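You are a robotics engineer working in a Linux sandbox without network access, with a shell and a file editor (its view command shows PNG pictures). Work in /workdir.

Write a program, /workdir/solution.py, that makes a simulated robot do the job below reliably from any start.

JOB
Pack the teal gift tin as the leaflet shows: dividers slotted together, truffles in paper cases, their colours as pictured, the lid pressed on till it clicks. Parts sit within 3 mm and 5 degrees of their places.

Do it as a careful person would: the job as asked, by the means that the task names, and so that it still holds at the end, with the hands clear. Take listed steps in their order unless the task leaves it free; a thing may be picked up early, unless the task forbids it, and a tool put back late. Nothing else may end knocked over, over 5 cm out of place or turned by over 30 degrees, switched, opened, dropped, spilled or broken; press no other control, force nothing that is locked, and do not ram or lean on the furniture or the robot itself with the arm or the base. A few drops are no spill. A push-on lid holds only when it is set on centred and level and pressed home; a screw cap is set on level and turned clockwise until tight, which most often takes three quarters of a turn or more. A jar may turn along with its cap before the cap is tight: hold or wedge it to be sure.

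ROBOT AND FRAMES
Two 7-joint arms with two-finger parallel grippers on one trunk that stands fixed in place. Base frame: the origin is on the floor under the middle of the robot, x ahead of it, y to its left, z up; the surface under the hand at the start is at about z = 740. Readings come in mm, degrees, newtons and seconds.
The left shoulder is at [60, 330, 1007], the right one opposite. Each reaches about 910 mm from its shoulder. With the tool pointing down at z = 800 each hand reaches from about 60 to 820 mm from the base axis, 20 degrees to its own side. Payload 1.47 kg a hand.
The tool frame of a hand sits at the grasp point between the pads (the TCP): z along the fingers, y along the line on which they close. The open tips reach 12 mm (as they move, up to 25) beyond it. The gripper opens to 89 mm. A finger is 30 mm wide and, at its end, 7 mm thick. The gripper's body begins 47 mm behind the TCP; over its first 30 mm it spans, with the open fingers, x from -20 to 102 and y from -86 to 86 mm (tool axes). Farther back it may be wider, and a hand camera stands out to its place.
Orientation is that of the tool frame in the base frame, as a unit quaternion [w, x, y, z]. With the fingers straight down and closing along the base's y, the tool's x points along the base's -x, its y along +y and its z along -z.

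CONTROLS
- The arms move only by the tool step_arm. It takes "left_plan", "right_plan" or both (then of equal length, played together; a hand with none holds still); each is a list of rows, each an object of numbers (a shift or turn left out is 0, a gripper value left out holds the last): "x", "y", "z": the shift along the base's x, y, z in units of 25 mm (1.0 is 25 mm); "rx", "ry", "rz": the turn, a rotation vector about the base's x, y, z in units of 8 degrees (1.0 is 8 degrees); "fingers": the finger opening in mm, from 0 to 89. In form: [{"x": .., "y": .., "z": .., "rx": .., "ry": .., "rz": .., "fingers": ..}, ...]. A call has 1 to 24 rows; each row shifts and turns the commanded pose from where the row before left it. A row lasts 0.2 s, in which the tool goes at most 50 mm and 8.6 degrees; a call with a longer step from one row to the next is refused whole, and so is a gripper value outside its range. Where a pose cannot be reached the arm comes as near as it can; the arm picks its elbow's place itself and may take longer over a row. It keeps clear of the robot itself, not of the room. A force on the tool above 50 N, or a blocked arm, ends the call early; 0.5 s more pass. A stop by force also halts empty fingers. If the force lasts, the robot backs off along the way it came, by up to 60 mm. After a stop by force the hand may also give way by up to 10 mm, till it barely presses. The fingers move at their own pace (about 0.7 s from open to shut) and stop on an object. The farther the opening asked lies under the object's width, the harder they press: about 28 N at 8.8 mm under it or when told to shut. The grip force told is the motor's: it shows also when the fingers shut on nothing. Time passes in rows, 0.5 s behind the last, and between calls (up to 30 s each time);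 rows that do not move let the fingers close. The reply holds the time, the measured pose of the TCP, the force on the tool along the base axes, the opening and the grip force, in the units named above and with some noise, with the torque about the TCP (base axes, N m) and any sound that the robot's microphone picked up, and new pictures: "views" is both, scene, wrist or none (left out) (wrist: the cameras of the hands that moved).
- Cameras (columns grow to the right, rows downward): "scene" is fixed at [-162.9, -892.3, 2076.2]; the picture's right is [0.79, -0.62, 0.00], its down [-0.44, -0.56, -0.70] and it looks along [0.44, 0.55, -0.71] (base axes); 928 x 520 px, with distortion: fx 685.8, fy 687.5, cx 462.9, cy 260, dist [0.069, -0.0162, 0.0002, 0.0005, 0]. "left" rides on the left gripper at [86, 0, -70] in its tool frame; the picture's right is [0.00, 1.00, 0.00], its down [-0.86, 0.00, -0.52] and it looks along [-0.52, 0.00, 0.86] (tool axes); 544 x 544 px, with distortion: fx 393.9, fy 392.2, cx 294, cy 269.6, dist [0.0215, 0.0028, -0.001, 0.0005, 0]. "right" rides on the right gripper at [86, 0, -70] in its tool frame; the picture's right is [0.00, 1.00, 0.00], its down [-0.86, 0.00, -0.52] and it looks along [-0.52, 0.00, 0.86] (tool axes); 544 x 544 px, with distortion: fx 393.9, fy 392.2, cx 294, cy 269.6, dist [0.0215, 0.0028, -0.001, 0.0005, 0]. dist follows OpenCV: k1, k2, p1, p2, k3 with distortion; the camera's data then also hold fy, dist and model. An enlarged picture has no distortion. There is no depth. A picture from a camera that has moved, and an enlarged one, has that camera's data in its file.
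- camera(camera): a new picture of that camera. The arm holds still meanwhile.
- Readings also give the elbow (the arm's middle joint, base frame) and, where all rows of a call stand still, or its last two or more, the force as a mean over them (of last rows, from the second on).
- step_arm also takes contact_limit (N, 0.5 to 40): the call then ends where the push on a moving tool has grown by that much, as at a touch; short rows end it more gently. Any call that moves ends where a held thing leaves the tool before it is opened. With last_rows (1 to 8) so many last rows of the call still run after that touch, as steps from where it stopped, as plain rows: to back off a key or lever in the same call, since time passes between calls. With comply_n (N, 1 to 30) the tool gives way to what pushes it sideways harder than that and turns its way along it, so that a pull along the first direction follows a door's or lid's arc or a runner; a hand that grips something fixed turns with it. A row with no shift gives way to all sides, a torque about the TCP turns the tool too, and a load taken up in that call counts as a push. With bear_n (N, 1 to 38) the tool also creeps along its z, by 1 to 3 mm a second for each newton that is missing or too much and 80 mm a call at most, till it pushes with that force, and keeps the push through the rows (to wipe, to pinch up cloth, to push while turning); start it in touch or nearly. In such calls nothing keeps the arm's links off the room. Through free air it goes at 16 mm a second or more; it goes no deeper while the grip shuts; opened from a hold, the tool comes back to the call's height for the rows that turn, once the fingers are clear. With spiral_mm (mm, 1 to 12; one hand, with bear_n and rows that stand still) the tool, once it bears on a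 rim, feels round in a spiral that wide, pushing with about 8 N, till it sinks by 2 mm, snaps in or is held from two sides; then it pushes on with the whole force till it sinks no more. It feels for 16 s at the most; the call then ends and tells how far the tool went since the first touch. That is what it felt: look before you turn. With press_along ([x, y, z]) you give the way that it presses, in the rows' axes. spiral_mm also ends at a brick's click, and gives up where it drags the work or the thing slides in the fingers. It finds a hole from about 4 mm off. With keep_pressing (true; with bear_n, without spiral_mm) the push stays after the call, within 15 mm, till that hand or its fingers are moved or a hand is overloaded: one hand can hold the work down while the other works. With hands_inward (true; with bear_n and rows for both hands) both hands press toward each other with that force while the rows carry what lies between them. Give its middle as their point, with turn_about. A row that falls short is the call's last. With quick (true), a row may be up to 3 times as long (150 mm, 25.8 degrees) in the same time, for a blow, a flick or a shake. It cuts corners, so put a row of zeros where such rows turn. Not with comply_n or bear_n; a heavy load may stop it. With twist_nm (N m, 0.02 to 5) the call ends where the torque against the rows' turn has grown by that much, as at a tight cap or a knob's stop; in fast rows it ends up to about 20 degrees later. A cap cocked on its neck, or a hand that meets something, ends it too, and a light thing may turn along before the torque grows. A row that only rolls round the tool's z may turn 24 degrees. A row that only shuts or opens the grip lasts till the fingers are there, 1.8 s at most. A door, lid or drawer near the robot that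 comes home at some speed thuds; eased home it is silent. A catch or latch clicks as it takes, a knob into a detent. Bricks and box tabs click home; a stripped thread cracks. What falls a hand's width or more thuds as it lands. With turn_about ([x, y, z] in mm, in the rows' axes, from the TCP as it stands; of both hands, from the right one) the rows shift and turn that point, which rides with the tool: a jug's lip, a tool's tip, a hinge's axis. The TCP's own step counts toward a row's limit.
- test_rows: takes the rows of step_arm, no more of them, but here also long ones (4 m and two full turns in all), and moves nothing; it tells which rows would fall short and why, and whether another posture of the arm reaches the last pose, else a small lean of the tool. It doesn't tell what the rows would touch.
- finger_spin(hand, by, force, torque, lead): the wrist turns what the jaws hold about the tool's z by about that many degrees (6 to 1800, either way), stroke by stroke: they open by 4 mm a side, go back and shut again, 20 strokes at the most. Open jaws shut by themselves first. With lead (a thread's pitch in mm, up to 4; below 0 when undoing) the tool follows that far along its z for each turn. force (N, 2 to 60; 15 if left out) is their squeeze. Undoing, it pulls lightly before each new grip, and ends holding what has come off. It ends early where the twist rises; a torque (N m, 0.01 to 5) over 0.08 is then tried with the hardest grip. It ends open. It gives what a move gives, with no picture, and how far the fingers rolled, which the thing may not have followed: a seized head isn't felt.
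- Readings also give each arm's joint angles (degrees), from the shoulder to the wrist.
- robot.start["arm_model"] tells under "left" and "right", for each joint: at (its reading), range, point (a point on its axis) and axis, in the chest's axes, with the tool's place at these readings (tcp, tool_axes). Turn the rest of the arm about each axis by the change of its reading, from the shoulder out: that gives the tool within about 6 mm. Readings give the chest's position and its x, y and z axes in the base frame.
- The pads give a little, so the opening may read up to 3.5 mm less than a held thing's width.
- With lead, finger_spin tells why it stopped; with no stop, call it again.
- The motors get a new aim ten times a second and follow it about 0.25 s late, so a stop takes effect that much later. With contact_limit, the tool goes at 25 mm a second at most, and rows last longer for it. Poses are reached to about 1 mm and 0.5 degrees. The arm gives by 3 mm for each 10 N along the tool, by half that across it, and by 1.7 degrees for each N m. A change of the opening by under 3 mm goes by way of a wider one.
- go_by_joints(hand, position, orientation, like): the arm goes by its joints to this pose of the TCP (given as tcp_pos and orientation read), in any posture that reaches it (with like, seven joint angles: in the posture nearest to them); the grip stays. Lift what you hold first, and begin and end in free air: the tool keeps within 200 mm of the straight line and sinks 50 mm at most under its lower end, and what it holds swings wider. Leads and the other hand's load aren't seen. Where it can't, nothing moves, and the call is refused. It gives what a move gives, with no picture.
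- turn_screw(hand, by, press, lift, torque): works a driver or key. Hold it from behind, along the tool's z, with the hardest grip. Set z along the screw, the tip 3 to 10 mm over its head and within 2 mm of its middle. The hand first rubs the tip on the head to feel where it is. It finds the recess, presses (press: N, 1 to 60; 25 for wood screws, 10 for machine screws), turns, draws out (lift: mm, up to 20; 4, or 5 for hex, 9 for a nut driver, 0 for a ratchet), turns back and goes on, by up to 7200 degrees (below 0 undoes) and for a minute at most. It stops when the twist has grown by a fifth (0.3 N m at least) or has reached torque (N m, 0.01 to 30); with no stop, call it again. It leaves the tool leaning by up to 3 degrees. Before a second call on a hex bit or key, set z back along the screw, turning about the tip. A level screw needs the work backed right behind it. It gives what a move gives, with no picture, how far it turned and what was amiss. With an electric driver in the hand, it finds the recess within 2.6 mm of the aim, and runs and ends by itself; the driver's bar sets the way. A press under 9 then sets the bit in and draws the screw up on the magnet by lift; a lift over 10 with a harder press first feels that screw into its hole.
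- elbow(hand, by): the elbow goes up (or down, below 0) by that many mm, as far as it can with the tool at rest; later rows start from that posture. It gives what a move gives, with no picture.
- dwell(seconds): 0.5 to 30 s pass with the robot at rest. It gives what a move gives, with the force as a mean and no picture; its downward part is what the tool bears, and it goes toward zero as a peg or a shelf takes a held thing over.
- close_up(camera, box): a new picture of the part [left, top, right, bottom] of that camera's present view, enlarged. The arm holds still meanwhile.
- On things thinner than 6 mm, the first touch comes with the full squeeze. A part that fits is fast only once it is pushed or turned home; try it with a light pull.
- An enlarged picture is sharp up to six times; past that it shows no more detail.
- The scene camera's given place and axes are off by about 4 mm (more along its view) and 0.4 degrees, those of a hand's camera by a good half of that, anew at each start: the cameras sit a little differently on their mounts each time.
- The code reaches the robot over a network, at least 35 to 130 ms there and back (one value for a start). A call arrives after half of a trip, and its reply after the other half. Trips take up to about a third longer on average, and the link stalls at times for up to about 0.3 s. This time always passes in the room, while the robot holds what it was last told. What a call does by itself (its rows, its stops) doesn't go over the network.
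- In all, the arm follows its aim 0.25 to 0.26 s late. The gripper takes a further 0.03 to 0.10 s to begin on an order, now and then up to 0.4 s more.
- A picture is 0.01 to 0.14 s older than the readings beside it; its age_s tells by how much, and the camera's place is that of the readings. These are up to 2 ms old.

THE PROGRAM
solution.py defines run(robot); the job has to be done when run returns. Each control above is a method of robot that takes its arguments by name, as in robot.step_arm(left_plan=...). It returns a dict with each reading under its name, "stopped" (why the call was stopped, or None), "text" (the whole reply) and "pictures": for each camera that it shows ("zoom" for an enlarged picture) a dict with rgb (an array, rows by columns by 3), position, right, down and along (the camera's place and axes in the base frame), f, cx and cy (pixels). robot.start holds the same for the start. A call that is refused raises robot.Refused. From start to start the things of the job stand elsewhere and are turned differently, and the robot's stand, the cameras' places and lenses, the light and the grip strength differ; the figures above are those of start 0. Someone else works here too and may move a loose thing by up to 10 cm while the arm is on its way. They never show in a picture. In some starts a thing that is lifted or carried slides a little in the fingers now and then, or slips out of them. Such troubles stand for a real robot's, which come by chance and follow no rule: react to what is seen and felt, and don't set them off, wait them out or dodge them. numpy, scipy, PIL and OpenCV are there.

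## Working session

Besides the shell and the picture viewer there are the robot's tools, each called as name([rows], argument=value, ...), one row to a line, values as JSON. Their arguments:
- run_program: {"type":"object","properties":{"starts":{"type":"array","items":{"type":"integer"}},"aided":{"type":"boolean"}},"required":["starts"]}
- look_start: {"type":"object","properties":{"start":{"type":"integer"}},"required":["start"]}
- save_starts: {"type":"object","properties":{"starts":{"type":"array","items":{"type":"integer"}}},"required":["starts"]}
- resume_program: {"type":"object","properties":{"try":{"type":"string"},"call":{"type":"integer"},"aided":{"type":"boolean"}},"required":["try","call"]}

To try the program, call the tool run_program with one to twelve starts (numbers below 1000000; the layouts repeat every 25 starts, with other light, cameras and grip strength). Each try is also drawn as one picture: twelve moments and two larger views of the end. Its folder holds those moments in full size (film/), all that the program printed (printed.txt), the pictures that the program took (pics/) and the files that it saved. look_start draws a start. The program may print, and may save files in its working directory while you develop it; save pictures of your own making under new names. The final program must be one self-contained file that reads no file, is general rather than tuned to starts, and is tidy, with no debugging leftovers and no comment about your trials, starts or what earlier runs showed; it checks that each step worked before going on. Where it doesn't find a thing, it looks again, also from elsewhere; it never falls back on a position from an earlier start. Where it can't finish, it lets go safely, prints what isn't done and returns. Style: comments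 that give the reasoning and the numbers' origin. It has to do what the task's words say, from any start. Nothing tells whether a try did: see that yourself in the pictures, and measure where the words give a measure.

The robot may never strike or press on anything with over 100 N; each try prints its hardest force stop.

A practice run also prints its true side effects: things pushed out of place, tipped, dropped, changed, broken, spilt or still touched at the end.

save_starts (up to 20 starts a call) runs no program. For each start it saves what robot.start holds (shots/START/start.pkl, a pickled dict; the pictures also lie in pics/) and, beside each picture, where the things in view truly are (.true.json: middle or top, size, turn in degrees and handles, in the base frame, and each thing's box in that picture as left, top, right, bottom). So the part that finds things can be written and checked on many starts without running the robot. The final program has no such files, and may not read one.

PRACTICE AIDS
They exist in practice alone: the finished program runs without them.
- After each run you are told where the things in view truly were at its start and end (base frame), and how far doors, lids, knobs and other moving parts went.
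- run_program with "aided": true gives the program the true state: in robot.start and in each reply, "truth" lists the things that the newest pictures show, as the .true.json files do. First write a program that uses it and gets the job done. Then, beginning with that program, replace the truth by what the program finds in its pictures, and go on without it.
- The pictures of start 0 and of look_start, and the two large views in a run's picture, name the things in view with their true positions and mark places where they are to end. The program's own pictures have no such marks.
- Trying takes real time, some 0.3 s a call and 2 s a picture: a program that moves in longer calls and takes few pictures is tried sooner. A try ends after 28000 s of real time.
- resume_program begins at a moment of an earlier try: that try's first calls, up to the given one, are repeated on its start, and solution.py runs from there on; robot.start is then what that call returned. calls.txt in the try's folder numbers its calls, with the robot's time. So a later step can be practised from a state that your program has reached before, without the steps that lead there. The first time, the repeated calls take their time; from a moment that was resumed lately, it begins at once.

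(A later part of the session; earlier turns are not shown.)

```bash
cd /workdir && cat src/d_things.py
```

```text
# Heights in the base frame and the parts' sizes (mm), measured with the hand cameras and by touch.
COUNTER, BOARD, DISH = 739.5, 753.5, 759.
TIN_FLOOR, TIN_RIM = 6., 45.                # over the tin's foot
CARD_HEIGHT, CARD_THICK = 26., 1.8
LONG, SHORT = 155., 103.
CASE_FOOT, CASE_RIM, CASE_HEIGHT = 13.5, 20.7, 19.
TRUFFLE = 16.2                              # radius
LID_TOP, KNOB_TOP = 12.5, 34.               # over the edge of the lid's skirt
LID_SEAT = 33.5                             # that edge over the tin's foot, when the lid is home

# Fingertips travel at this height: a part hangs up to 24 mm under them, and the tin is the tallest thing.
CLEAR = BOARD + TIN_RIM + 36
CAMERA_SLANT = 31.2                         # degrees between a hand camera's view and the fingers

# Each camera is balanced so that the board has this colour; the dish and the counter are then grey.
WOOD = np.array([179., 147., 105.])


def ramp(value, zero, one):
    return np.clip((value - zero) / (one - zero), 0, 1)


def plum(r, g, b):
    """Free of light and shade: cases 0.15, grey 0, wood -0.14, card and gold -0.21 or less, pistachio -0.7."""
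    return np.log(r * b / g ** 2)


def green_lead(r, g, b):
    return g - r


def cocoa(r, g, b):
    return plum(r + 12, g + 12, b + 12) + 0.25 * np.log((r + 12) / (g + 12)) - 0.06 * np.log(g + 25)


def gilt(r, g, b):
    return np.log(g) - 2 * plum(r + 15, g + 15, b + 15)


def colour(r, g, b):
    return np.dstack([np.log(g + 25), 2.5 * np.log((r + 25) / (g + 25)), 2.5 * np.log((b + 25) / (g + 25))])


def teal(r, g, b):
    return ramp(np.log(g / r), 0.16, 0.32) * (b > 0.65 * g)


def brown(r, g, b):
    """Cases, dark truffles and the holder, also where they mirror a lamp."""
    reddish = np.maximum(ramp(np.log(r / g), 0.05, 0.12), ramp(plum(r, g, b), 0.03, 0.08))
    return ramp(plum(r, g, b), -0.08, -0.02) * reddish * ramp(g, 135, 105)


def wood(r, g, b):
    return ramp(np.log(r / g), 0.05, 0.09) * ramp(np.log(r / b), 0.12, 0.2) * ramp(g, 60, 80) * (1 - brown(r, g, b))


def ground(r, g, b):
    """The board or the grey counter; the dish and the leaflet's paper are brighter."""
    return np.maximum(wood(r, g, b), ramp(np.abs(np.log(r / b)) + np.abs(np.log(r / g)), 0.25, 0.15) * ramp(g, 175, 150))


def card(r, g, b):
    return ramp(np.log(r / g), 0.16, 0.12) * ramp(np.log(r / g), -0.05, -0.01) * ramp(np.log(g / b), 0.1, 0.18)


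def white_balance(picture):
    pixels = picture['rgb'][::4, ::4].reshape(-1, 3) + 1.
    r, g, b = pixels.T
    wooden = (r > 1.1 * g) & (g > 1.25 * b) & (g > np.median(g))
    if wooden.mean() < 0.02:
        raise Trouble('the board is not in view')
    return WOOD / np.median(pixels[wooden], 0)


def level(view, kind, near, z, half, step, unseen=0.):
    """A signal as it would lie on a level square at height z, and that square's points."""
    points = grid([near[0], near[1], z], half, step)
    return np.where(view.sees(points), view.at(kind, points), unseen), points


def edge_map(view, points, seen=True):
    """A function that tells how plainly an edge lies across a direction at each point of a grid, from -1 to 1."""
    image, seen = view.at(colour, points), view.sees(points) & seen
    dy, dx = (ndimage.gaussian_filter(image, (0.8, 0.8, 0), order=order) for order in ((1, 0, 0), (0, 1, 0)))

    def across(way):
        change, rest = (np.linalg.norm(c * dx + s * dy, axis=-1) for c, s in (way[:2], (-way[1], way[0])))
        return np.tanh((change - rest) / 0.025) * seen
    return across


def ridges(view, near, z, half, step):
    """Thin bright yellowish lines: the cards' top edges and the lid's gold frame."""
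    points = grid([near[0], near[1], z], half, step)
    size = 2 * int(3.5 / step) + 1
    image = cv2.morphologyEx(view.at(gilt, points), cv2.MORPH_TOPHAT, np.ones((size, size), np.uint8))
    return np.where(view.sees(points), ramp(image, 0.04, 0.2), 0.3), points


# The tin. Its frame lies under the middle of its foot, with x along its length.

def tin_outline(eye, empty=False):
    """The rim is a 3 mm bead. Its outer side shows, but where the teal wall lies behind that, its inner side."""
    rim = rectangle(79.5, 53.5, TIN_RIM - 1.5, corner=8)
    beyond = np.sum((eye - rim[:, :3]) * rim[:, 6:9], 1)
    rim = np.vstack([rim[beyond < 0], inward(rim[beyond > 30])])
    side = unit(np.cross(rim[:, 3:6], rim[:, :3] - eye))
    rim[:, :3] += 1.5 * side * np.sign(np.sum(side * rim[:, 6:9], 1))[:, None]
    if empty:
        floor = rectangle(75.5, 49.5, TIN_FLOOR, corner=8)
        rim = np.vstack([rim, inward(floor[np.sum((eye - floor[:, :3]) * floor[:, 6:9], 1) < -25])])
    return [(rim, green_lead, 12)]


def spot_tin(view, near, half):
    image, points = level(view, teal, near, BOARD + TIN_RIM, half + 90, 2., unseen=0.3)
    marks = [(rectangle(79, 53, 0), 1), (rectangle(86, 60, 0), -0.5), (rectangle(97, 71, 0), -0.25),
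             (rectangle(40, 14, 0), -0.25)]
    _, pose = search(image - 0.3, points, marks, range(-90, 90, 3), half)
    # Till it is calibrated a camera may be 7 mm off along its view, so the height is left free in the fit.
    pose, share = fit([view], tin_outline, Pose(pose.p - TIN_RIM * UP, pose.R), [9, 9, 7, 0, 0, 5], [6, 3, 1.5])
    return pose.shifted((BOARD - pose.p[2]) * UP), share


# The dividers. A card's frame lies in its middle, with x along its length and z toward its top edge.

def top_edge(length):
    strip = rectangle(length / 2 - 2, CARD_THICK / 2 + 0.25, CARD_HEIGHT / 2, spacing=1.)     # blur widens it
    return lambda eye: [(strip, gilt, 0.05)]


def spot_holder(view, near, half):
    """The dividers' holder is a dark block of 68 by 96 by 12 mm; the cards run along its x."""
    image, points = level(view, brown, near, BOARD + 12, half + 60, 2., unseen=0.3)
    marks = [(rectangle(30, 44, 0), 0.5), (rectangle(20, 22, 0), 0.5), (rectangle(42, 56, 0), -1)]
    return search(image - 0.3, points, marks, range(-90, 90, 3), half)


def spot_standing(view, near, length, half, yaws):
    """A card that stands with its middle about `near`."""
    image, points = ridges(view, near, near[2] + CARD_HEIGHT / 2, half + length / 2 + 12, 0.8)
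    line = segment([-length / 2, 0, 0], [length / 2, 0, 0], UP, 0.8)
    past = np.vstack([segment([s * (length / 2 + 1), 0, 0], [s * (length / 2 + 10), 0, 0], UP, 0.8) for s in (1, -1)])
    score, pose = search(image, points, [(line, 1), (past, -0.3)], yaws, half)
    pose, share = fit([view], top_edge(length), Pose(pose.p - CARD_HEIGHT / 2 * UP, pose.R), [0.5, 2, 0, 0, 0, 2], [1.5, 2])
    return pose, min(share, score)


def card_face(length):
    """The long edges, ends and slots of a card's face, in a frame with y toward its top edge.

    Slots are 2.5 mm wide: two run down from the long card's top edge, one up from the short card's bottom edge.
    """
    x, y = length / 2, CARD_HEIGHT / 2
    slots, way = ((-26, 26), 1) if length == LONG else ((0,), -1)
    return [np.vstack(parts) for parts in (
        [segment([3 - x, s * y, 0], [x - 3, s * y, 0], [0, s, 0], 1.) for s in (1, -1)],
        [segment([s * x, 3 - y, 0], [s * x, y - 3, 0], [s, 0, 0], 0.8) for s in (1, -1)],
        [segment([at + s * 1.25, way, 0], [at + s * 1.25, way * 10, 0], [-s, 0, 0], 0.8) for at in slots for s in (1, -1)])]


def spot_face(view, expected, length, half, turns, hidden=None):
    """A card that may be `half` mm off and turned by one of `turns` in the plane where it is expected."""
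    face = Pose([0, np.sign(expected.into(view.camera.p)[1]) * CARD_THICK / 2, 0], turn([90, 0, 0]))
    plane, points, parts = expected @ face, grid([0, 0, 0], length / 2 + half + 5, 0.8), card_face(length)
    edges = edge_map(view, plane.out(points), True if hidden is None else ~hidden(plane.out(points)))
    _, found = search(edges, points, list(zip(parts, (0.5, 0.3, 0.2))), turns, half)
    samples = np.vstack(parts)
    if hidden is not None:
        samples = samples[~hidden((plane @ found).out(samples[:, :3]))]
    pose, share = fit([view], lambda eye: [(samples, colour, 0.05)], plane @ found, [1.5, 1.5, 0, 0, 0, 1.5], [1., 1.])
    return pose @ face.inverse(), share


def spot_held(view, expected, length, holder):
    """A card that another hand pinches. It can only have slid and turned in the plane between the pads."""
    def hidden(points):
        return (np.abs(holder.into(points)[..., 0]) < 19) & (holder.into(points)[..., 2] < tip_length(0) + 5)
    return spot_face(view, expected, length, 20, np.arange(-30, 30.1, 1.), hidden)


# The paper cases. A case's frame lies under the middle of its foot, with z toward its mouth.

def case_outline(eye):
    foot, rim = circle(CASE_FOOT), circle(CASE_RIM, CASE_HEIGHT)
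    wall = unit(rim[:, :3] - foot[:, :3])
    normal = np.cross(foot[:, 3:6], wall)
    facing = np.sum(normal * (eye - foot[:, :3]), 1)
    parts = [rim[(facing > 0) != (eye[2] > CASE_HEIGHT)], foot[(facing > 0) != (eye[2] < 0)]]
    for i in np.flatnonzero(facing * np.roll(facing, 1) < 0):
        i -= abs(facing[i - 1]) < abs(facing[i])
        parts.append(segment(foot[i, :3], rim[i, :3], normal[i]))
    samples = np.vstack(parts)
    samples[:, 6:9] = samples[:, :3] - CASE_HEIGHT / 2 * UP
    # Through the mouth the floor shows as a pale disc. Its edge is crisp, whereas the pleated rim is a zigzag.
    disc = circle(14.2, 1.)
    at_mouth = disc[:, :3] + (eye - disc[:, :3]) * CASE_HEIGHT / max(eye[2], 1e-3)
    disc = disc[np.linalg.norm(at_mouth[:, :2], axis=1) < CASE_RIM - 2.5]
    return [(samples, cocoa, 0.03)] + [(disc, colour, 0.08)] * (len(disc) > 0)


def spot_cases(view, near, half):
    image, points = level(view, brown, near, BOARD + 10, half + 30, 2.)
    score = match(image, 2., [(circle(5), 0.3), (circle(11), 0.4), (circle(15), 0.3), (circle(28), -1)])
    clear = match(level(view, ground, near, BOARD, half + 30, 2., unseen=1.)[0], 2., [(circle(28), 1)])
    return peaks(cv2.GaussianBlur(score * ramp(clear, 0.15, 0.6), (0, 0), 1), points, 0.4, 16)


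def fit_case(views, middle, grounds=(BOARD, COUNTER)):
    """Try the case upright, then mouth down and lying every way round; a lying case's middle is 16 mm up."""
    standing = [(tilt, 0, ground + CASE_HEIGHT / 2) for tilt in (0, 180) for ground in grounds]
    lying = [(tilt, yaw, np.mean(grounds) + 16) for tilt in (40, 72) for yaw in range(0, 360, 45)]
    best = (LEVEL, 0.)
    for ways, loose in ((standing, 0), (lying, 1)):
        for tilt, yaw, z in ways:
            R = yawed(yaw) @ turn([0, tilt, 0])
            p = views[0].on_level(views[0].project(middle), z)[0] - R[:, 2] * CASE_HEIGHT / 2
            slack = [5, 5, 5 * loose, 20 * loose, 20 * loose, 0]
            pose, share = fit(views, case_outline, Pose(p, R), slack, [7, 4, 3])
            if share > best[1] + 0.05 * (tilt > 0) and (pose.tilt > 25 or not loose):
                best = (pose, share)
        if best[1] > 0.8 and best[0].tilt < 1:
            break
    return best


# The truffles are balls with a flat foot; a truffle's frame lies in its middle.

def truffle_outline(eye):
    ring, R = circle(TRUFFLE, TRUFFLE ** 2 / np.linalg.norm(eye)), swing_between(UP, unit(eye))
    return [((ring.reshape(-1, 3) @ R.T).reshape(-1, 9), colour, 0.05)]


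def flavour(view, p):
    """What the ball at p is, from its colour."""
    r, g, b = np.median(view.sample(view.rgb, view.project(p + np.vstack([circle(4), circle(9)])[:, :3])), 0)
    if plum(r, g, b) < -0.42 and g > 0.98 * r:
        return 'pistachio'
    if g < 100 and plum(r, g, b) > -0.03 and r > 1.05 * g:
        return 'dark'
    return 'coconut' if g > 90 and b > 0.78 * r else None


def spot_truffles(view, near, z, half):
    """A coconut truffle hardly differs from the dish in colour, so all are sought by their round edges."""
    points = grid([near[0], near[1], z], half + 20, 1.5)
    score = match(edge_map(view, points), 1.5, [(sample[None], 1 / 24) for sample in circle(TRUFFLE, n=24)])
    return [(mark, p, flavour(view, p)) for mark, p in peaks(score, points, 0.5, 18)]


# The lid is clear, and shows by the gold frame on its top. Its frame lies under the middle of its skirt.

FRAME = [73.8, 47.8, 1.6]


def lid_outline(eye):
    x, y, half_width = FRAME
    return [(np.vstack([rectangle(x + half_width, y + half_width, LID_TOP, corner=6),
                        inward(rectangle(x - half_width, y - half_width, LID_TOP, corner=3))]), gilt, 0.05)]


def spot_lid(view, near, z, half):
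    image, points = ridges(view, near, z + LID_TOP, half + 90, 1.5)
    marks = [(rectangle(*FRAME[:2], 0), 1), (rectangle(FRAME[0] + 6, FRAME[1] + 6, 0), -0.5)]
    _, pose = search(image, points, marks, range(-90, 90, 2), half)
    return fit([view], lid_outline, Pose(pose.p - LID_TOP * UP, pose.R), [4, 4, 0, 0, 0, 3], [3, 1.5])
```

```bash
cd /workdir && cat src/e_arm.py
```

```text
class Chain:
    """An arm's kinematics, from the model that the robot gives at the start."""

    def __init__(self, model, chest):
        self.at = np.array(model['at'], float)
        self.limits = np.array(model['range'], float)
        self.points = np.array(model['point'], float) + chest
        self.axes = unit(model['axis'])
        self.tcp = np.array(model['tcp'], float) + chest
        self.tool = Rot.from_matrix(np.array(model['tool_axes'], float).T).as_matrix()
        self.shoulder = self.points[0]

    def forward(self, q):
        R, t = np.eye(3), np.zeros(3)
        points, axes = [], []
        for p, a, T in zip(self.points, self.axes, turn(self.axes * (q - self.at)[:, None])):
            points.append(R @ p + t)
            axes.append(R @ a)
            R, t = R @ T, t + R @ (p - T @ p)
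        return R @ self.tcp + t, R @ self.tool, np.array(points), np.array(axes)

    def azimuth(self, p):
        return heading(p - self.shoulder)

    def solve(self, p, R):
        """Joint angles for a pose with the elbow straight up (joint 3 at zero), or None."""
        q = np.array([self.azimuth(p - 250 * R[:, 2]) * self.axes[0][2], 20, 0, 95, 0, 65, 0.])
        _, R0, _, axes = self.forward(q)
        q[6] = np.degrees(np.arctan2(np.cross(R0[:, 0], R[:, 0]) @ axes[6], R0[:, 0] @ R[:, 0]))
        free = [0, 1, 3, 4, 5, 6]
        for _ in range(25):
            p1, R1, points, axes = self.forward(q)
            error = np.r_[p - p1, 200 * np.radians(turn_of(R @ R1.T))]
            if np.linalg.norm(error) < 0.5:
                q[6] = wrap(q[6])
                return q
            J = np.vstack([np.cross(axes, p1 - points).T, 200 * axes.T])[:, free]
            step = np.degrees(np.linalg.solve(J.T @ J + 50 * np.eye(6), J.T @ error))
            q[free] += step * min(1, 20 / np.abs(step).max())
            q[3] = max(q[3], 26)            # the elbow is straight at 23 degrees
        return None

    def ease(self, p, R):
        """Degrees to spare before a stretched elbow or a joint's stop; below 0 the pose is out of reach."""
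        q = self.solve(p, R)
        if q is None:
            return -90.
        stops = np.minimum(q - self.limits[:, 0], self.limits[:, 1] - q)
        return min(q[3] - 31, stops.min() - 8)


class Hand:
    """One arm with its camera. Rows add up on the commanded pose, so that pose is tracked here as `aim`."""

    def __init__(self, robot, name):
        self.robot, self.name = robot, name
        self.chain = Chain(robot.start['arm_model'][name], np.array(robot.start['chest position']))
        self.clicks = 0
        self.read(robot.start)
        self.aim = self.pose
        self.lens = robot.start['pictures'][name]
        self.eye = self.pose.inverse() @ camera_pose(self.lens)
        self.mount, self.balance = LEVEL, None
        self.load = None                    # where the held part came from, and the opening that lets go of it
        self.home = Pose([330, np.sign(self.chain.shoulder[1]) * 420, 980], tool(0))
        self.span = next(r for r in range(800, 0, -4) if self.chain.ease(
            np.r_[self.chain.shoulder[:2] + [r, 0], CLEAR + tip_length(0)], tool(0)) > 3)

    def read(self, reply):
        w, x, y, z = reply[self.name + '_orientation']
        self.pose = Pose(reply[self.name + '_tcp_pos'], Rot.from_quat([x, y, z, w]).as_matrix())
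        self.width = reply[self.name + '_width']
        self.joints = reply[self.name + '_joint angles']
        self.clicks += 'heard: snap' in reply.get('text', '')
        self.reply = reply

    @property
    def tips(self):
        return self.pose.out([0, 0, tip_length(self.width)])

    def reaches(self, *poses):
        return all(self.chain.ease(pose.p, pose.R) > 0 for pose in poses)

    def distance(self, p):
        return np.linalg.norm((p - self.chain.shoulder)[..., :2], axis=-1)

    def outward(self, p, yaws):
        """These yaws, first those that point most nearly away from the shoulder at p."""
        return sorted(yaws, key=lambda yaw: abs(wrap(yaw - self.chain.azimuth(p))))

    def play(self, rows, **options):
        self.read(self.robot.step_arm(**{self.name + '_plan': rows}, **options))
        return self.reply['stopped']

    def path(self, goal, step):
        """Poses from the aim to the goal. The yaw goes the way round that keeps the wrist off its stop."""
        start = self.aim
        (yaw0, lean0), (yaw1, lean1) = split(start.R), split(goal.R)
        yaw0, yaw1 = (self.chain.azimuth(p) + wrap(yaw - self.chain.azimuth(p))
                      for p, yaw in ((start.p, yaw0), (goal.p, yaw1)))
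        if start.gap(goal)[1] < 10:
            yaw1 = yaw0 + wrap(yaw1 - yaw0)
        degrees = abs(yaw1 - yaw0) + np.linalg.norm(lean1 - lean0)
        n = int(max(1, np.ceil(start.gap(goal)[0] / step), np.ceil(degrees / 8.4)))
        return [Pose(start.p + s * (goal.p - start.p),
                     yawed(yaw0 + s * (yaw1 - yaw0)) @ turn(lean0 + s * (lean1 - lean0)) @ NATURAL)
                for s in np.arange(1, n + 1) / n]

    def catch_up(self):
        """A hand that was held back goes on from where it is."""
        mm, degrees = self.pose.gap(self.aim)
        if mm > 2.6 or degrees > 1.2:
            self.aim = self.pose

    def move(self, goal, step=40., fingers=None, touch=None, give=None):
        """Go in a straight line, `step` mm a row, or till the push grows by `touch` N. Returns why it stopped.

        With `give` the hand yields to a sideways push of that many N.
        """
        poses = self.path(goal, step)
        options = {name: value for name, value in (('contact_limit', touch), ('comply_n', give)) if value}
        stopped = None
        while poses and not stopped:
            part, poses = poses[:24], poses[24:]
            start, rows = self.aim, []
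            for pose in part:
                numbers = np.r_[(pose.p - self.aim.p) / 25, turn_of(pose.R @ self.aim.R.T) / 8]
                rows.append(dict(zip(('x', 'y', 'z', 'rx', 'ry', 'rz'), map(float, numbers))))
                self.aim = pose
            if fingers is not None:
                rows[0]['fingers'] = float(fingers)
            stopped = self.play(rows, **options)
            if give or stopped and 'left the tool' in stopped:
                self.aim = self.pose
            elif stopped:                   # the commanded pose now lies on the line, as far along as the tool got
                way = unit(self.aim.p - start.p + 1e-9)
                self.aim = Pose(start.p + way * ((self.pose.p - start.p) @ way),
                                self.aim.R if self.pose.gap(self.aim)[1] < 1 else self.pose.R)
        self.catch_up()
        if stopped and 'left the tool' in stopped and self.load is not None:
            self.load = None
            raise Slip('it slipped out of the fingers')
        return stopped

    def shift(self, d, **options):
        return self.move(self.aim.shifted(d), **options)

    def grip(self, opening):
        self.play([{'fingers': float(opening)}])
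        return self.width

    def jump(self, goal):
        """Go by the joints, to the posture with the elbow straight up."""
        x, y, z, w = map(float, Rot.from_matrix(goal.R).as_quat())
        like = self.chain.solve(goal.p, goal.R)
        self.read(self.robot.go_by_joints(hand=self.name, position=goal.p.tolist(), orientation=[w, x, y, z],
                                          like=like.tolist()))
        self.aim = goal
        self.catch_up()

    def rise(self):
        """Draw the fingers back along themselves till they are over everything on the board."""
        for _ in range(3):
            if self.tips[2] < CLEAR - 3:
                self.move(raised(self.aim), step=20)

    def travel(self, goal, fingers=None):
        """Go through free air."""
        self.rise()
        for _ in range(3):
            stopped = self.move(goal, fingers=fingers)
            if self.pose.gap(goal)[0] < 3 and self.pose.gap(goal)[1] < 2:
                return
            if stopped and 'left the tool' not in stopped:
                break
        raise Trouble(f'the {self.name} hand did not get to {goal.p.round()}')

    def park(self):
        """Straight moves let the elbow wander; going by the joints sets it up again."""
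        if self.pose.gap(self.home)[0] > 10:
            self.travel(self.home)
        if abs(self.joints[2]) > 15:
            self.jump(self.home)

    def settle(self, p, within=0.4):
        """The joints stick and then jump by about a millimetre: nudge till the reading is near p sideways."""
        for _ in range(6):
            error = p - self.pose.p
            if np.linalg.norm(error[:2]) <= within and abs(error[2]) < 1.2:
                break
            self.shift(np.clip(error * [0.8, 0.8, 0.6], -2, 2))

    def approach(self, goal, exact_from=None, touch=2.5, beyond=0.):
        """Feel the way to the goal, getting exactly in line `exact_from` mm over it. Returns the mm still missing."""
        if exact_from is None:
            self.move(goal.shifted(-beyond * UP), step=5, touch=touch)
        elif not self.move(goal.shifted(exact_from * UP), step=5, touch=touch):
            self.settle(goal.p + exact_from * UP)
            self.shift((goal.p[2] - beyond - self.pose.p[2]) * UP, step=3, touch=touch)
        return self.pose.p[2] - goal.p[2]

    def lift(self, release):
        """Take up what the fingers have got hold of."""
        self.load = (self.aim, release)
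        self.shift(10 * UP, step=5)
        self.rise()

    def check(self, holding):
        if not holding:
            self.load = None
            raise Slip('it is no longer in the fingers')

    def release(self, opening=None):
        """Let go, and draw the fingers straight up out of the tin."""
        opening, self.load = self.load[1] if opening is None else opening, None
        self.grip(opening)
        self.shift(20 * UP, step=10)

    def put_back(self):
        if self.load is not None:
            self.travel(raised(self.load[0]))
            self.approach(self.load[0])
            self.release()
        self.rise()

    def vantage(self, target, distance, yaw, slant=0.):
        """The pose that looks at a target from `slant` degrees off the vertical, on the side toward `yaw`."""
        R = tool(yaw, CAMERA_SLANT - slant)
        return Pose(target - R @ self.eye.out([0, 0, distance]), R)

    def look(self, target=None, radius=None):
        """An enlarged picture, which has no distortion, of all within `radius` mm of the target, or of everything."""
        size = self.lens['rgb'].shape[0]
        box = [0, 0, size, size]
        if target is not None:
            X = (self.pose @ self.eye).into(target)
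            half = int(np.clip(self.lens['f'] * radius / max(X[2], 1), size / 12, size / 2))
            middle = [self.lens['cx'], self.lens['cy']] + self.lens['f'] * X[:2] / max(X[2], 1)
            u, v = map(int, np.clip(middle, half, size - half))
            box = [u - half, v - half, u + half, v + half]
        picture = self.robot.close_up(camera=self.name, box=box)['pictures']['zoom']
        if self.balance is None:
            self.balance = white_balance(picture)
        return View(picture, self.mount, self.pose, self.width, self.balance)

    def look_down(self, target, distance, radius, aside=0.):
        """Look from straight above, or from as near to that as the arm reaches."""
        yaw = self.chain.azimuth(target) + aside
        for slant in (0, -12, -24, -36):
            pose = self.vantage(target, distance, yaw, slant)
            if self.reaches(pose):
                self.travel(pose, fingers=89)
                return self.look(target, radius)
        raise Trouble(f'the {self.name} hand cannot get a view of {target.round()}')


def at_tips(point, R, opening=0.):
    """The hand's pose with the middle between its fingertips at a point."""
    return Pose(point - R[:, 2] * tip_length(opening), R)


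def raised(pose):
    """The same pose, drawn back along the fingers to the height at which things are carried."""
    low = CLEAR - pose.out([0, 0, tip_length(0)])[2]
    return pose.shifted(pose.R[:, 2] * max(low, 0) / min(pose.R[2, 2], -0.5))
```

```bash
cd /workdir && cat src/h_cases.py src/i_truffles.py src/k_run.py; cat dev/lib.py dev/show.py
```

```text
def upright_tool(hand, table, p, pitch=0.):
    """Tool axes in line with the tin, so that the fingers clear a cell's sides, most outward first."""
    return [tool(yaw, pitch) for yaw in hand.outward(p, table.tin.yaw + np.arange(0, 360, 90))]


class Case:
    """A step: a paper case goes into a cell. There is no room round it, so the fingers spread inside it."""

    DEPTH = 15.5                            # fingertips over its foot; at 13 mm even shut fingers may wedge in the cone
    SPREAD = 14.                            # they meet the wall at an opening of about 8 mm, and then flex
    DROP = 3.5                              # let go on the floor, a case is dragged along by one finger in its pleats

    def __init__(self, table, name, cell):
        self.table, self.name, self.cell = table, name, cell
        self.case, self.limit, self.filled = None, 1.4, False

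    @property
    def seat(self):
        return self.table.tin.out(self.cell)

    def done(self, view):
        if self.filled:
            return True
        seat, self.case = self.seat, None
        if view.at(brown, seat + circle(17, 12)[:, :3]).mean() > 0.3:
            self.case, _ = fit_case([view], seat + CASE_HEIGHT / 2 * UP, seat[2:])
        if self.case is not None and self.case.tilt < 1 and np.linalg.norm((self.case.p - seat)[:2]) < self.limit:
            self.limit = max(self.limit, 2.1)
            return True
        return False

    def work(self):
        if self.case is None:
            self.put(self.take())
        elif self.case.tilt < 1:
            self.centre(self.table.station(self.table.busy))
        else:
            raise Trouble('a case lies tipped in its cell')

    def examine(self, p):
        """One picture settles an upright case; for a tipped one a second is taken from the side."""
        table = self.table
        hand = table.station(table.left if table.left.distance(p) < table.left.span else table.nearest(p)[0])
        hover = raised(at_tips(p, upright_tool(hand, table, p)[0]))
        if hand.reaches(hover):
            hand.travel(hover, fingers=0)
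            views = [hand.look(p, 55)]
        else:
            views = [hand.look_down(p, 230, 55)]
        for _, middle in spot_cases(views[0], p, 20)[:1]:
            case, share = fit_case(views, middle)
            if case.tilt > 1 or share < 0.7:
                views.append(hand.look_down(middle, 230, 45, aside=50))
                case, share = fit_case(views, middle)
            if share > 0.5:
                return hand, case

    def take(self):
        for _ in range(4):
            hand, case = self.table.find('paper case', spot_cases, self.examine)
            grasp = at_tips(case.p + self.DEPTH * UP, upright_tool(hand, self.table, case.p)[0])
            if case.tilt < 1 and hand.reaches(grasp, raised(grasp)):
                self.spread(hand, grasp)
                hand.lift(0)
                return hand
            self.fetch(hand, case)
        raise Trouble('the case will not stand up')

    def spread(self, hand, grasp):
        hand.travel(raised(grasp), fingers=0)
        if hand.approach(grasp, CASE_HEIGHT - self.DEPTH + 3, touch=2) > 2.5:
            raise Trouble('the fingers met the rim')
        hand.grip(self.SPREAD)

    def fetch(self, hand, case):
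        """Take a far or tipped case by its rim from outside and stand it on the board.

        The hand pitches about the line between the pads: from 55 degrees with the camera on top to -15, where
        the camera nears the table. A case left within 45 degrees of upright falls on its foot.
        """
        axis, rim = case.R[:, 2], case.out([0, 0, CASE_HEIGHT - 1])
        lying = 25 < case.tilt < 155
        floor = BOARD if self.table.inside(rim) > 0 else COUNTER
        options = []
        for yaw in (heading(-axis), heading(axis)) if lying else (hand.chain.azimuth(rim),):
            lean = np.degrees(np.arctan2(axis @ yawed(yaw)[:, 0], axis[2])) if case.tilt < 155 else -180
            for pitch in range(0, 56, 5):
                R, after = tool(yaw, pitch), np.clip(pitch + lean, -15, 55)
                tips = rim + 7 * R[:, 2]
                tips[2] = max(tips[2], floor + 2 + 16 * np.sin(np.radians(pitch)))
                grasp = at_tips(tips, R, 40)
                if hand.reaches(grasp, raised(grasp), grasp.shifted(25 * UP)):
                    options.append((abs(lean - after + pitch) + 0.6 * pitch, grasp, yaw, after))
        if not options:
            raise Trouble('a case is out of reach')
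        _, grasp, yaw, after = min(options, key=lambda option: option[0])
        spot = self.table.free_spot(hand, rim)
        hand.travel(raised(grasp), fingers=56)
        if hand.approach(grasp, 22, touch=2) > 6:
            raise Trouble('the fingers did not get round the case')
        next((opening for opening in (38, 35, 32, 29) if hand.grip(opening) > opening + 0.8), None)
        held = hand.pose.inverse() @ case
        hand.lift(54)
        down = Pose([0, 0, 0], tool(hand.chain.azimuth(spot), after))
        outline = (down @ held).out(np.vstack([circle(CASE_FOOT), circle(CASE_RIM, CASE_HEIGHT)])[:, :3])
        down = down.shifted(spot - np.r_[outline.mean(0)[:2], outline[:, 2].min() - 1])
        hand.travel(raised(down))
        hand.approach(down, touch=1.5)
        hand.release()
        self.table.leads['paper case'].insert(0, (1., spot + 10 * UP))

    def put(self, hand):
        for _ in range(4):
            R = upright_tool(hand, self.table, self.seat)[0]
            hand.travel(raised(at_tips(self.seat, R)))
            if self.table.follow_tin(hand)[0]:
                R = upright_tool(hand, self.table, self.seat)[0]
                if hand.approach(at_tips(self.seat + (self.DEPTH + self.DROP) * UP, R), 5, touch=2) < 4:
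                    hand.release()
                    return
        raise Trouble('the case will not go in')

    def centre(self, hand):
        self.limit += 0.3
        off = self.case.p - self.seat
        R = upright_tool(hand, self.table, self.seat)[0]
        hand.travel(raised(at_tips(self.seat + off, R)), fingers=0)
        if self.table.follow_tin(hand)[0]:
            self.spread(hand, at_tips(self.seat + off + self.DEPTH * UP, R))
            hand.shift(self.DROP * UP)
            hand.approach(at_tips(self.seat + (self.DEPTH + self.DROP) * UP, R), 0, touch=2)
            hand.release(0)
def pitched_grasps(hand, point, opening):
    """Grasps at a point with the fingers as upright as the arm's reach allows."""
    grasps = (at_tips(point, tool(hand.chain.azimuth(point), pitch), opening) for pitch in range(0, 42, 3))
    return (grasp for grasp in grasps if hand.reaches(grasp, raised(grasp), grasp.shifted(20 * UP)))


class Truffle:
    """A step: a truffle goes into a case. The fingers are too thick for the cell, so it is let go just over it."""

    # The fingertips stop this far short of its middle. From 4 mm it is squeezed out; and past the middle the tips
    # flick it aside as it drops between them.
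    SHORT_OF = 1.5
    MIDDLE = 16.5                           # its middle over the tin's floor, in its case

    def __init__(self, table, name, case, kind):
        self.table, self.name, self.case, self.kind = table, name, case, kind

    @property
    def seat(self):
        return self.case.seat + self.MIDDLE * UP

    def done(self, view):
        return self.case.filled

    def work(self):
        self.put(*self.take())

    def leads(self, view, near, half):
        return [(score, p) for score, p, kind in spot_truffles(view, near, DISH + 15, half)
                if kind == self.kind and score > 0.6 and self.table.inside(p) > 0]

    def examine(self, p):
        hand = self.table.station(self.table.right if self.table.right.distance(p) < 780 else self.table.left)
        for grasp in pitched_grasps(hand, p, 31):
            hand.travel(raised(grasp), fingers=46)
            view = hand.look(p, 55)
            for _, middle in sorted(self.leads(view, p, 15), key=lambda lead: np.linalg.norm(lead[1] - p))[:1]:
                truffle, share = fit([view], truffle_outline, Pose(middle, np.eye(3)), [3, 3, 0, 0, 0, 0], [4, 3])
                if share > 0.45:
                    return hand, truffle.p
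            return None

    def take(self):
        hand, p = self.table.find(self.kind + ' truffle', self.leads, self.examine)
        grasp = at_tips(p - self.SHORT_OF * hand.aim.R[:, 2], hand.aim.R, 31)
        if hand.approach(grasp, 16) < 3:
            hand.settle(grasp.p)
            hand.grip(28.)
        if not 28.8 < hand.width < 34:
            hand.release(46)
            raise Trouble('the fingers missed the truffle')
        held = hand.pose.into(p) * [1, 0, 1]
        hand.lift(37.5)
        return hand, held

    def put(self, hand, held):
        pitch = np.linalg.norm(split(hand.aim.R)[1])
        for _ in range(4):
            def goal():
                yaw = self.table.tin.yaw + 90
                R = tool(hand.outward(self.seat, (yaw, yaw + 180))[0], pitch)
                pose = Pose(self.seat - R @ held, R)
                return pose.shifted((BOARD + TIN_RIM - 6.5 + pitch / 6 - pose.out([0, 0, tip_length(31)])[2]) * UP)
            hand.travel(raised(goal()))
            hand.check(hand.width > 28.8)
            if self.table.follow_tin(hand)[0] and hand.approach(goal(), 6, touch=2) < 4:
                hand.settle(goal().p)
                hand.release()
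                self.case.filled = True
                hand.look_down(self.seat, 170, 34)
                return
        raise Trouble('the truffle will not go in')
def plan(table):
    """The leaflet's steps, in its order."""
    dividers = [Divider(table, 'the long divider', LONG, 0, 0), Divider(table, 'the first short divider', SHORT, 26, 90),
                Divider(table, 'the second short divider', SHORT, -26, 90)]
    cases = [Case(table, f'paper case {n}', cell) for n, (cell, _) in enumerate(CELLS, 1)]
    truffles = [Truffle(table, f'truffle {n} ({kind})', case, kind)
                for n, (case, (_, kind)) in enumerate(zip(cases, CELLS), 1)]
    return dividers + cases + truffles + [Lid(table)]


def pack(table, steps, left):
    """Look into the tin, work on the first step that isn't done, and look again. `left` keeps what remains to do."""
    lid, tries = steps[-1], dict.fromkeys(steps, 0)
    while True:
        view = table.inspect()
        due = next((step for step in ([lid] if lid.covers(view) else steps) if not step.done(view)), None)
        if due is None:
            return
        left[:] = steps[steps.index(due):]
        tries[due] += 1
        if tries[due] > 8:
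            raise Trouble(f'{due.name} did not work out')
        try:
            due.work()
        except Trouble as trouble:
            tries[due] += 4 * isinstance(trouble, Lost)         # the table has been searched twice over by then
            print(f'{due.name}: {trouble}; trying again')
            table.busy.put_back()


def run(robot):
    table = Table(robot)
    steps = plan(table)
    left = steps[:]
    try:
        table.find_tin()
        table.chart()
        table.station(table.left)
        for hand in table.hands[::-1]:
            table.calibrate(hand)
        pack(table, steps, left)
        print('The tin is packed.')
    except Trouble as trouble:
        print(f'Stopped: {trouble}. Not done:', ', '.join(step.name for step in left))
    for hand in table.hands:
        hand.put_back()
        hand.park()
import glob,pickle,sys,time,os
for f in sorted(glob.glob('/workdir/src/*.py')): exec(compile(open(f).read(),f,'exec'))
np.set_printoptions(suppress=True,precision=2,linewidth=170)
TOLD=Pose([85.6,0,-69.6],np.array([[0,1,0],unit([-0.855,0,-0.518]),unit([-0.518,0,0.855])]).T)
def load(path,mount=LEVEL,balance=1.,opening=89):
    p,r=pickle.load(open(path if path.endswith('.pkl') else path+'.pkl','rb'))
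    v=View(p,mount,LEVEL,opening,balance); v.hand=v.told@TOLD.inverse(); v.reply=r; v.name=path
    return v
def true(run,name):
    return [t for k,t in pickle.load(open(run+'/things.pkl','rb')).items() if name in k[0]]
def draw(view,pose,outline,im=None,col=(255,0,255)):
    im=np.clip(view.rgb,0,255).astype(np.uint8).copy() if im is None else im
    for s,_,_ in outline(pose.into(view.camera.p)):
        for u in view.project(pose.out(s[:,:3])): cv2.circle(im,(int(round(u[0])),int(round(u[1]))),0,col,-1)
    return im
def sheet(ims,nc,name,size=None):
    ims=[cv2.resize(i,(size,size),interpolation=cv2.INTER_AREA) if size else i for i in ims]
    ims=[np.dstack([i]*3) if i.ndim==2 else i for i in ims]
    ims=[np.clip(i,0,255).astype(np.uint8) for i in ims]
    while len(ims)%nc: ims.append(ims[0]*0)
    cv2.imwrite('/workdir/v/%s.png'%name,np.vstack([np.hstack(ims[i:i+nc]) for i in range(0,len(ims),nc)])[:,:,::-1])
def dataset(run):
    """balance and mount per hand"""
    f=run+'/cal.pkl'
    if os.path.exists(f): return {h:(Pose(*m),b) for h,(m,b) in pickle.load(open(f,'rb')).items()}
    out={}
    for h,names in (('left',['s0','s1']),('right',['s2'])):
        B=white_balance([pickle.load(open(run+'/%s.pkl'%n,'rb'))[0] for n in names])
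        if h=='left': p0,_=spot_tin(load(run+'/s1',balance=B),[580,80],200)
        vs=[load(g,balance=B) for g in sorted(glob.glob(run+'/tin_%s?.pkl'%h))]
        t=bool(true(run,'gift')[0]['tilt'])
        p,sh=fit(vs,lambda e:tin_outline(e,True),p0,[9,9,2 if t else .2,3*t,3*t,5],[7,4,2,1.2,1.2],[3,3,3,.4,.4,.4])
        out[h]=(vs[0].told.inverse()@vs[0].camera,B)
    pickle.dump({h:((m.p,m.R),b) for h,(m,b) in out.items()},open(f,'wb')); return out
def near_true(run,name,p):
    return min(true(run,name),key=lambda t:np.linalg.norm(np.array(t['centre'])-p))
def V(run,n):
    run=run if os.path.isdir(run) else sorted(glob.glob('/workdir/runs/*'+run))[-1]
    d=pickle.load(open(run+'/v%03d.pkl'%n,'rb')); T=Pose(*d['told'])
    v=View(dict(rgb=cv2.imdecode(d['jpg'],1)[:,:,::-1],f=d['f'],cx=d['centre'][0],cy=d['centre'][1],position=T.p,right=T.R[:,0],down=T.R[:,1],along=T.R[:,2]),Pose(*d['mount']),Pose(*d['hand']),d['opening'],d['balance'])
    v.truth=d['truth']; v.n=n; v.tin=d['tin'] and Pose(*d['tin']); v.name=d['name']; return v
exec(open('/workdir/dev/lib.py').read())
# show.py ncols size run:n,n,n ...
ims=[]
for a in sys.argv[3:]:
    run,ns=a.split(':')
    for n in ns.split(','):
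        im=cv2.resize(np.clip(255*(V(run,int(n)).rgb/255)**.8,0,255).astype(np.uint8),(int(sys.argv[2]),)*2,interpolation=cv2.INTER_AREA); cv2.putText(im,run+':'+n,(4,14),0,.45,(255,255,0),1); ims.append(im)
sheet(ims,int(sys.argv[1]),'a')
```

```bash
cd /workdir && cat dev/log.py dev/build.sh; for s in 11 0; do echo == $s; head -c 5000 runs/022_start$s/log.txt | cut -c1-200 | head -50; done
```

```text
# ---- dev logging (not part of the final program)
import pickle, traceback, os, functools
np.set_printoptions(suppress=True,precision=2,linewidth=200)
_L=open('log.txt','w'); _S=dict(n=0,t=0.,calls=0,truth={},depth=0)
def log(*a): print('%6.1f c%-4d'%(_S['t'],_S['calls'])+' '*_S['depth'],*a,file=_L,flush=True)
def fmt(x):
    if isinstance(x,Pose): return '<%.1f,%.1f,%.1f y%.1f t%.1f>'%(*x.p,x.yaw,min(x.tilt,180-x.tilt) if x.R[2,2]<0 else x.tilt)
    if isinstance(x,Hand): return x.name
    if isinstance(x,View): return 'v%03d'%getattr(x,'n',-1)
    if isinstance(x,(tuple,list)): return '('+' '.join(fmt(y) for y in x[:7])+')'
    if isinstance(x,(float,np.floating)): return '%.2f'%x
    if isinstance(x,np.ndarray): return str(x.round(1)) if x.size<7 else 'arr'
    if callable(x): return x.__name__
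    if hasattr(x,'table'): return x.name
    if isinstance(x,Table): return ''
    return str(x)[:60]
def wrap_fn(owner,name,pre=False,post=None):
    f=getattr(owner,name) if owner else globals()[name]
    @functools.wraps(f)
    def g(*a,**k):
        if pre: log('>',name,*map(fmt,a)); _S['depth']+=1
        try: r=f(*a,**k)
        except Exception as e:
            if pre: _S['depth']-=1; log('!',name,repr(e))
            raise
        if pre: _S['depth']-=1
        if not pre or r is not None or post: log('=',name,*([] if pre else map(fmt,a)),'->',fmt(r),post(*a) if post else '')
        return r
    setattr(owner,name,g) if owner else globals().__setitem__(name,g)
def rel_truth(table):
    T=_S['truth']; tin=[t for t in T if t['name']=='gift tin'] if T else []
    if not tin: return ''
    P=Pose(np.array(tin[0]['centre'])-[0,0,22.5],table.tin.R); out='TRUE tin %s y%s (est-true %s);'%(tin[0]['centre'],tin[0]['yaw'],(table.tin.p-P.p)[:2].round(1))
    for t in T:
        q=P.into(t['centre'])
        if t is not tin[0] and abs(q[0])<90 and abs(q[1])<64:
            if 'divider' in t['name']: out+=' %s%s y%d t%d'%(t['name'][0],q.round(0).astype(int),wrap(t['yaw']-P.yaw,90),t['tilt'])
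            else: c=MIDDLES[np.argmin(np.linalg.norm(MIDDLES[:,:2]-q[:2],axis=1))]; out+=' %s%s%s'%(t['name'][:2],(q-c).round(0).astype(int),'t%d'%t['tilt'] if t['tilt'] else '')
    return out
def near_truth(p):
    if not _S['truth']: return ''
    t=min(_S['truth'],key=lambda t:np.linalg.norm(np.array(t['centre'])-p)); return 'TRUE %s %s y%s t%s'%(t['name'],t['centre'],t['yaw'],t['tilt'])
class Spy:
    def __init__(s,r): s.r=r; s.start=r.start; s.Refused=r.Refused
    def __getattr__(s,n):
        f=getattr(s.r,n)
        def g(**k):
            r=f(**k); _S['calls']+=1; _S['t']=r.get('time',_S['t'])
            if 'truth' in r: T=r['truth']; _S['truth']=T['things'] if isinstance(T,dict) else T
            if 'left the tool' in (r.get('stopped') or ''): log('* SLIP at',r['left_tcp_pos'],r['right_tcp_pos'])
            if n!='close_up' and (r['stopped'] and 'as was asked' not in r['stopped'] or 'heard' in r['text'] or 'short' in r['text'].split('truth')[0]):
                log('*',r['stopped'],[l[:200] for l in r['text'].split('\n') if ('heard' in l or 'short' in l) and not l.startswith('truth') and 'divider' not in l])
            return r
        return g
_look=Hand.look
def look(self,target=None,radius=None):
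    v=_look(self,target,radius); _S['n']+=1; v.n=_S['n']
    raw=np.clip((v.rgb-2)/self.balance+.5,0,255).astype(np.uint8)
    pickle.dump(dict(jpg=cv2.imencode('.jpg',raw[:,:,::-1],[cv2.IMWRITE_JPEG_QUALITY,97,cv2.IMWRITE_JPEG_SAMPLING_FACTOR,0x111111])[1],f=v.f,centre=v.centre,told=(v.told.p,v.told.R),mount=(self.mount.p,self.mount.R),hand=(v.hand.p,v.hand.R),opening=v.opening,balance=self.balance,truth=_S['truth'],name=self.name,tin=_S.get('table') and _S['table'].tin and (_S['table'].tin.p,_S['table'].tin.R)),open('v%03d.pkl'%v.n,'wb'))
    return v
Hand.look=look
_ti=Table.__init__
def ti(self,robot): _S['table']=self; _ti(self,robot)
Table.__init__=ti
for n in ('survey','find_tin','move_tin'): wrap_fn(Table,n,True,lambda t,*a:fmt(t.tin)+' v%d'%_S['n'])
wrap_fn(Table,'calibrate',True,lambda t,h:'%s %s %s eye %s '%(h.mount.p,turn_of(h.mount.R),fmt(t.tin),(h.pose@h.eye).p-camera_pose(_S['last']).p if 'last' in _S else '')+rel_truth(t))
wrap_fn(Table,'inspect',False,lambda t:rel_truth(t)); wrap_fn(Table,'follow_tin',False,lambda t,h:fmt(t.tin)+' '+near_truth(h.tips)); wrap_fn(Table,'free_spot'); wrap_fn(Table,'plan_tin')
wrap_fn(Hand,'approach',False,lambda h,g,*a:'err %s'%(h.pose.p-g.p)[:2].round(1)); wrap_fn(Hand,'grip',False,lambda h,o:'%.1fN'%h.reply[h.name+'_finger_force'])
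for n in ('spot_standing','spot_held','fit_case','spot_lid'): 
    def mk(n):
        f=globals()[n]
        def g(*a,**k):
            r=f(*a,**k)
            if (n!='spot_lid' or a[3]<100) and (_S['depth'] or n=='spot_lid'): log('=',n,fmt(a[0]),fmt(r),near_truth(r[0].p))
            return r
        globals()[n]=g
    mk(n)
for C in (Divider,Case,Truffle,Lid):
    for n in ('take','insert','press','straighten','fetch','centre','put','watch'):
        if hasattr(C,n): wrap_fn(C,n,True)
wrap_fn(Truffle,'examine',False,lambda s,p:near_truth(p)); wrap_fn(Hand,'jump',False,lambda h,g:'')
def quiet(C,post):
    f=C.done
    def g(s,v):
        r=f(s,v); txt='%s %s'%(r,post(s))
        if not r or not getattr(s,'_was',False): log('= done',s.name,fmt(v),txt)
        s._was=r; return r
    C.done=g
quiet(Case,lambda s:s.case and fmt((s.case.p-s.seat)[:2])+' t%d'%s.case.tilt); quiet(Divider,lambda s:s.card and 'skew %.1f flush %s'%(s.skew,s.flush)); quiet(Truffle,lambda s:''); quiet(Lid,lambda s:s.lid and fmt(s.lid))
_mv=Hand.move
def mv(h,goal,*a,**k):
    r=_mv(h,goal,*a,**k)
    if k.get('give') or (k.get('touch') or 0)>5: log('= push',h.name,'tips',fmt(h.tips),'short by %.1f'%(h.pose.p[2]-goal.p[2]))
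    return r
Hand.move=mv
_run=run
def run(robot):
    try: _run(Spy(robot))
    except Exception: log(traceback.format_exc()); print(traceback.format_exc()[-600:])
    print('t=%.0f calls=%d pics=%d'%(_S['t'],_S['calls'],_S['n']))
#!/bin/bash
# build.sh [final] [extra files]
cd /workdir
python3 - "$@" <<'P'
import sys,glob
parts=[open(f).read().strip('\n') for f in sorted(glob.glob('src/*.py'))]
s='\n\n\n'.join(parts)+'\n'
args=sys.argv[1:]
if 'final' not in args: s+=open('dev/log.py').read()+''.join(open(a).read() for a in args)
open('solution.py','w').write(s); compile(s,'solution.py','exec'); print(len(s.split('\n')),'lines')
P
python3 -m pyflakes solution.py 2>/dev/null | head
== 11
   4.2 c1    = jump left <330.0,420.0,980.0 y0.0 t0.0> -> None 
   8.1 c2    = jump right <330.0,-420.0,980.0 y0.0 t0.0> -> None 
   8.1 c2    > find_tin 
   8.1 c2     > survey 
  21.0 c13    = survey -> None None v5
  27.1 c15   = find_tin -> None <591.5,59.7,753.5 y-90.1 t0.0> v6
  27.1 c15   > calibrate  right
  57.4 c28    > find_tin 
  66.8 c30     = jump right <330.0,-420.0,980.0 y0.0 t0.0> -> None 
  70.3 c32    = find_tin -> None <591.7,60.0,753.5 y-89.9 t0.0> v13
  91.0 c45    > find_tin 
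  99.7 c47     = jump right <330.0,-420.0,980.0 y0.0 t0.0> -> None 
 102.4 c49    = find_tin -> None <592.0,58.8,753.5 y-90.0 t0.0> v20
 125.3 c62    > find_tin 
 134.1 c64     = jump right <330.0,-420.0,980.0 y0.0 t0.0> -> None 
 137.6 c66    = find_tin -> None <591.3,59.5,753.5 y-89.9 t0.0> v27
 137.6 c66   ! calibrate Trouble('the right camera cannot be calibrated')
== 0
   4.2 c1    = jump left <330.0,420.0,980.0 y0.0 t0.0> -> None 
   7.6 c2    = jump right <330.0,-420.0,980.0 y0.0 t0.0> -> None 
   7.6 c2    > find_tin 
   7.6 c2     > survey 
  23.2 c13    = survey -> None None v5
  32.0 c16   = find_tin -> None <589.0,-58.7,753.5 y0.6 t0.0> v6
  32.0 c16   > survey 
  56.2 c27   = survey -> None <589.0,-58.7,753.5 y0.6 t0.0> v11
  56.2 c27   = plan_tin  left <lambda> -> (<573.0,-58.7,753.5 y0.6 t0.0> 3.00) 
  56.2 c27   > move_tin  <573.0,-58.7,753.5 y0.6 t0.0> 3.00
  75.8 c30    = approach right <589.6,-112.2,812.8 y0.6 t0.0> -> -0.26 err [ 0.5 -0.7]
  77.5 c31    = grip right 0 -> 2.80 25.2N
  80.6 c33    = push right tips [ 574.2 -112.4  790.8] short by -0.5
  83.0 c35    = grip right 14 -> 14.10 0.0N
  83.0 c35   = move_tin -> None <573.0,-58.7,753.5 y0.6 t0.0> v11
  83.0 c35   > find_tin 
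  87.1 c38   = find_tin -> None <572.8,-55.7,753.5 y0.6 t0.0> v12
  90.7 c39   > calibrate  right
 112.2 c53   = calibrate -> None [ 0.24  0.77 -1.94] [-0.03  0.3   0.04] <572.7,-57.9,753.5 y0.6 t0.1> eye  TRUE tin [572.0, -59.0, 776.0] y-179.0 (est-true [0.7 1.1]);
 112.2 c53   > calibrate  left
 122.3 c56    = jump right <330.0,-420.0,980.0 y0.0 t0.0> -> None 
 142.7 c68   = calibrate -> None [-1.28 -1.61  0.41] [ 0.18  0.29 -0.05] <572.6,-58.5,753.5 y0.6 t0.1> eye  TRUE tin [572.0, -59.0, 776.0] y-179.0 (est-true [0.6 0.5]);
 147.8 c70   = inspect  -> v026 TRUE tin [572.0, -59.0, 776.0] y-179.0 (est-true [0.8 0.9]);
 147.8 c70   = done the long divider v026 False None
 147.8 c70   > take the long divider
 153.7 c72    = spot_standing v027 (<794.6,175.8,771.0 y90.0 t0.0> 0.93) TRUE long divider [795.0, 175.0, 771.0] y-90.0 t0
 169.1 c82    = approach left <791.3,175.8,799.0 y90.0 t8.0> 13.00 -> -0.22 err [-0.4 -0.4]
 170.5 c83    = grip left 0 -> 1.60 23.6N
 173.7 c85   = take -> left 
 173.7 c85   > insert the long divider left
 176.7 c87    = follow_tin  left -> (True v028) <572.1,-58.6,753.5 y0.7 t0.1> TRUE long divider [571.0, -58.0, 843.0] y-179.0 t0
 176.7 c87    > watch the long divider left <0.0,0.0,28.3 y0.0 t0.0>
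 180.6 c89     = spot_held v029 (<571.4,-57.7,842.7 y0.6 t0.5> 0.45) TRUE long divider [572.0, -58.0, 843.0] y-179.0 t0
 188.4 c90    = watch -> <-1.0,-0.0,28.1 y-0.0 t0.1> 
 197.3 c99    = approach left <573.1,-58.7,842.6 y0.7 t0.1> 0.00 -> 0.09 err [ 0.1 -0.6]
 200.7 c100   = push left tips [573.  -59.2 776.3] short by -0.6
 202.0 c101   = grip left 10 -> 10.30 0.0N
 206.6 c105  = inspect  -> v030 TRUE tin [573.0, -59.0, 776.0] y-179.0 (est-true [0.4 0.5]); l[ 0  0 19] y0 t0
 206.6 c105  = done the long divider v030 False skew 0.0 flush False
 206.6 c105  > press the long divider left
 210.3 c107   = follow_tin  left -> (True v031) <573.6,-58.5,753.5 y0.7 t0.1> TRUE gift tin [573.0, -59.0, 776.0] y-179.0 t0
 214.4 c109   = push left tips [627.3 -58.1 785.7] short by 4.2
 221.2 c112   = push left tips [520.8 -60.6 785.9] short by 4.5
 226.0 c116  = inspect  -> v032 TRUE tin [573.0, -59.0, 776.0] y-179.0 (est-true [0.4 0.3]); l[ 0  0 19] y0 t0
 226.0 c116  = done the long divider v032 True skew -0.0 flush True
 226.0 c116  = done the first short divider v032 False None
 226.0 c116  > take the first short divider
 229.8 c118   = spot_standing v033 (<760.4,174.6,771.0 y-89.9 t0.0> 0.98) TRUE short divider [761.0, 175.0, 771.0] y-90.0 t0
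 244.2 c127   = approach left <760.3,198.6,799.3 y-89.9 t0.0> 13.00 -> 0.64 err [0.2 0.1]
 245.2 c128   = grip left 0 -> 1.40 23.8N
```

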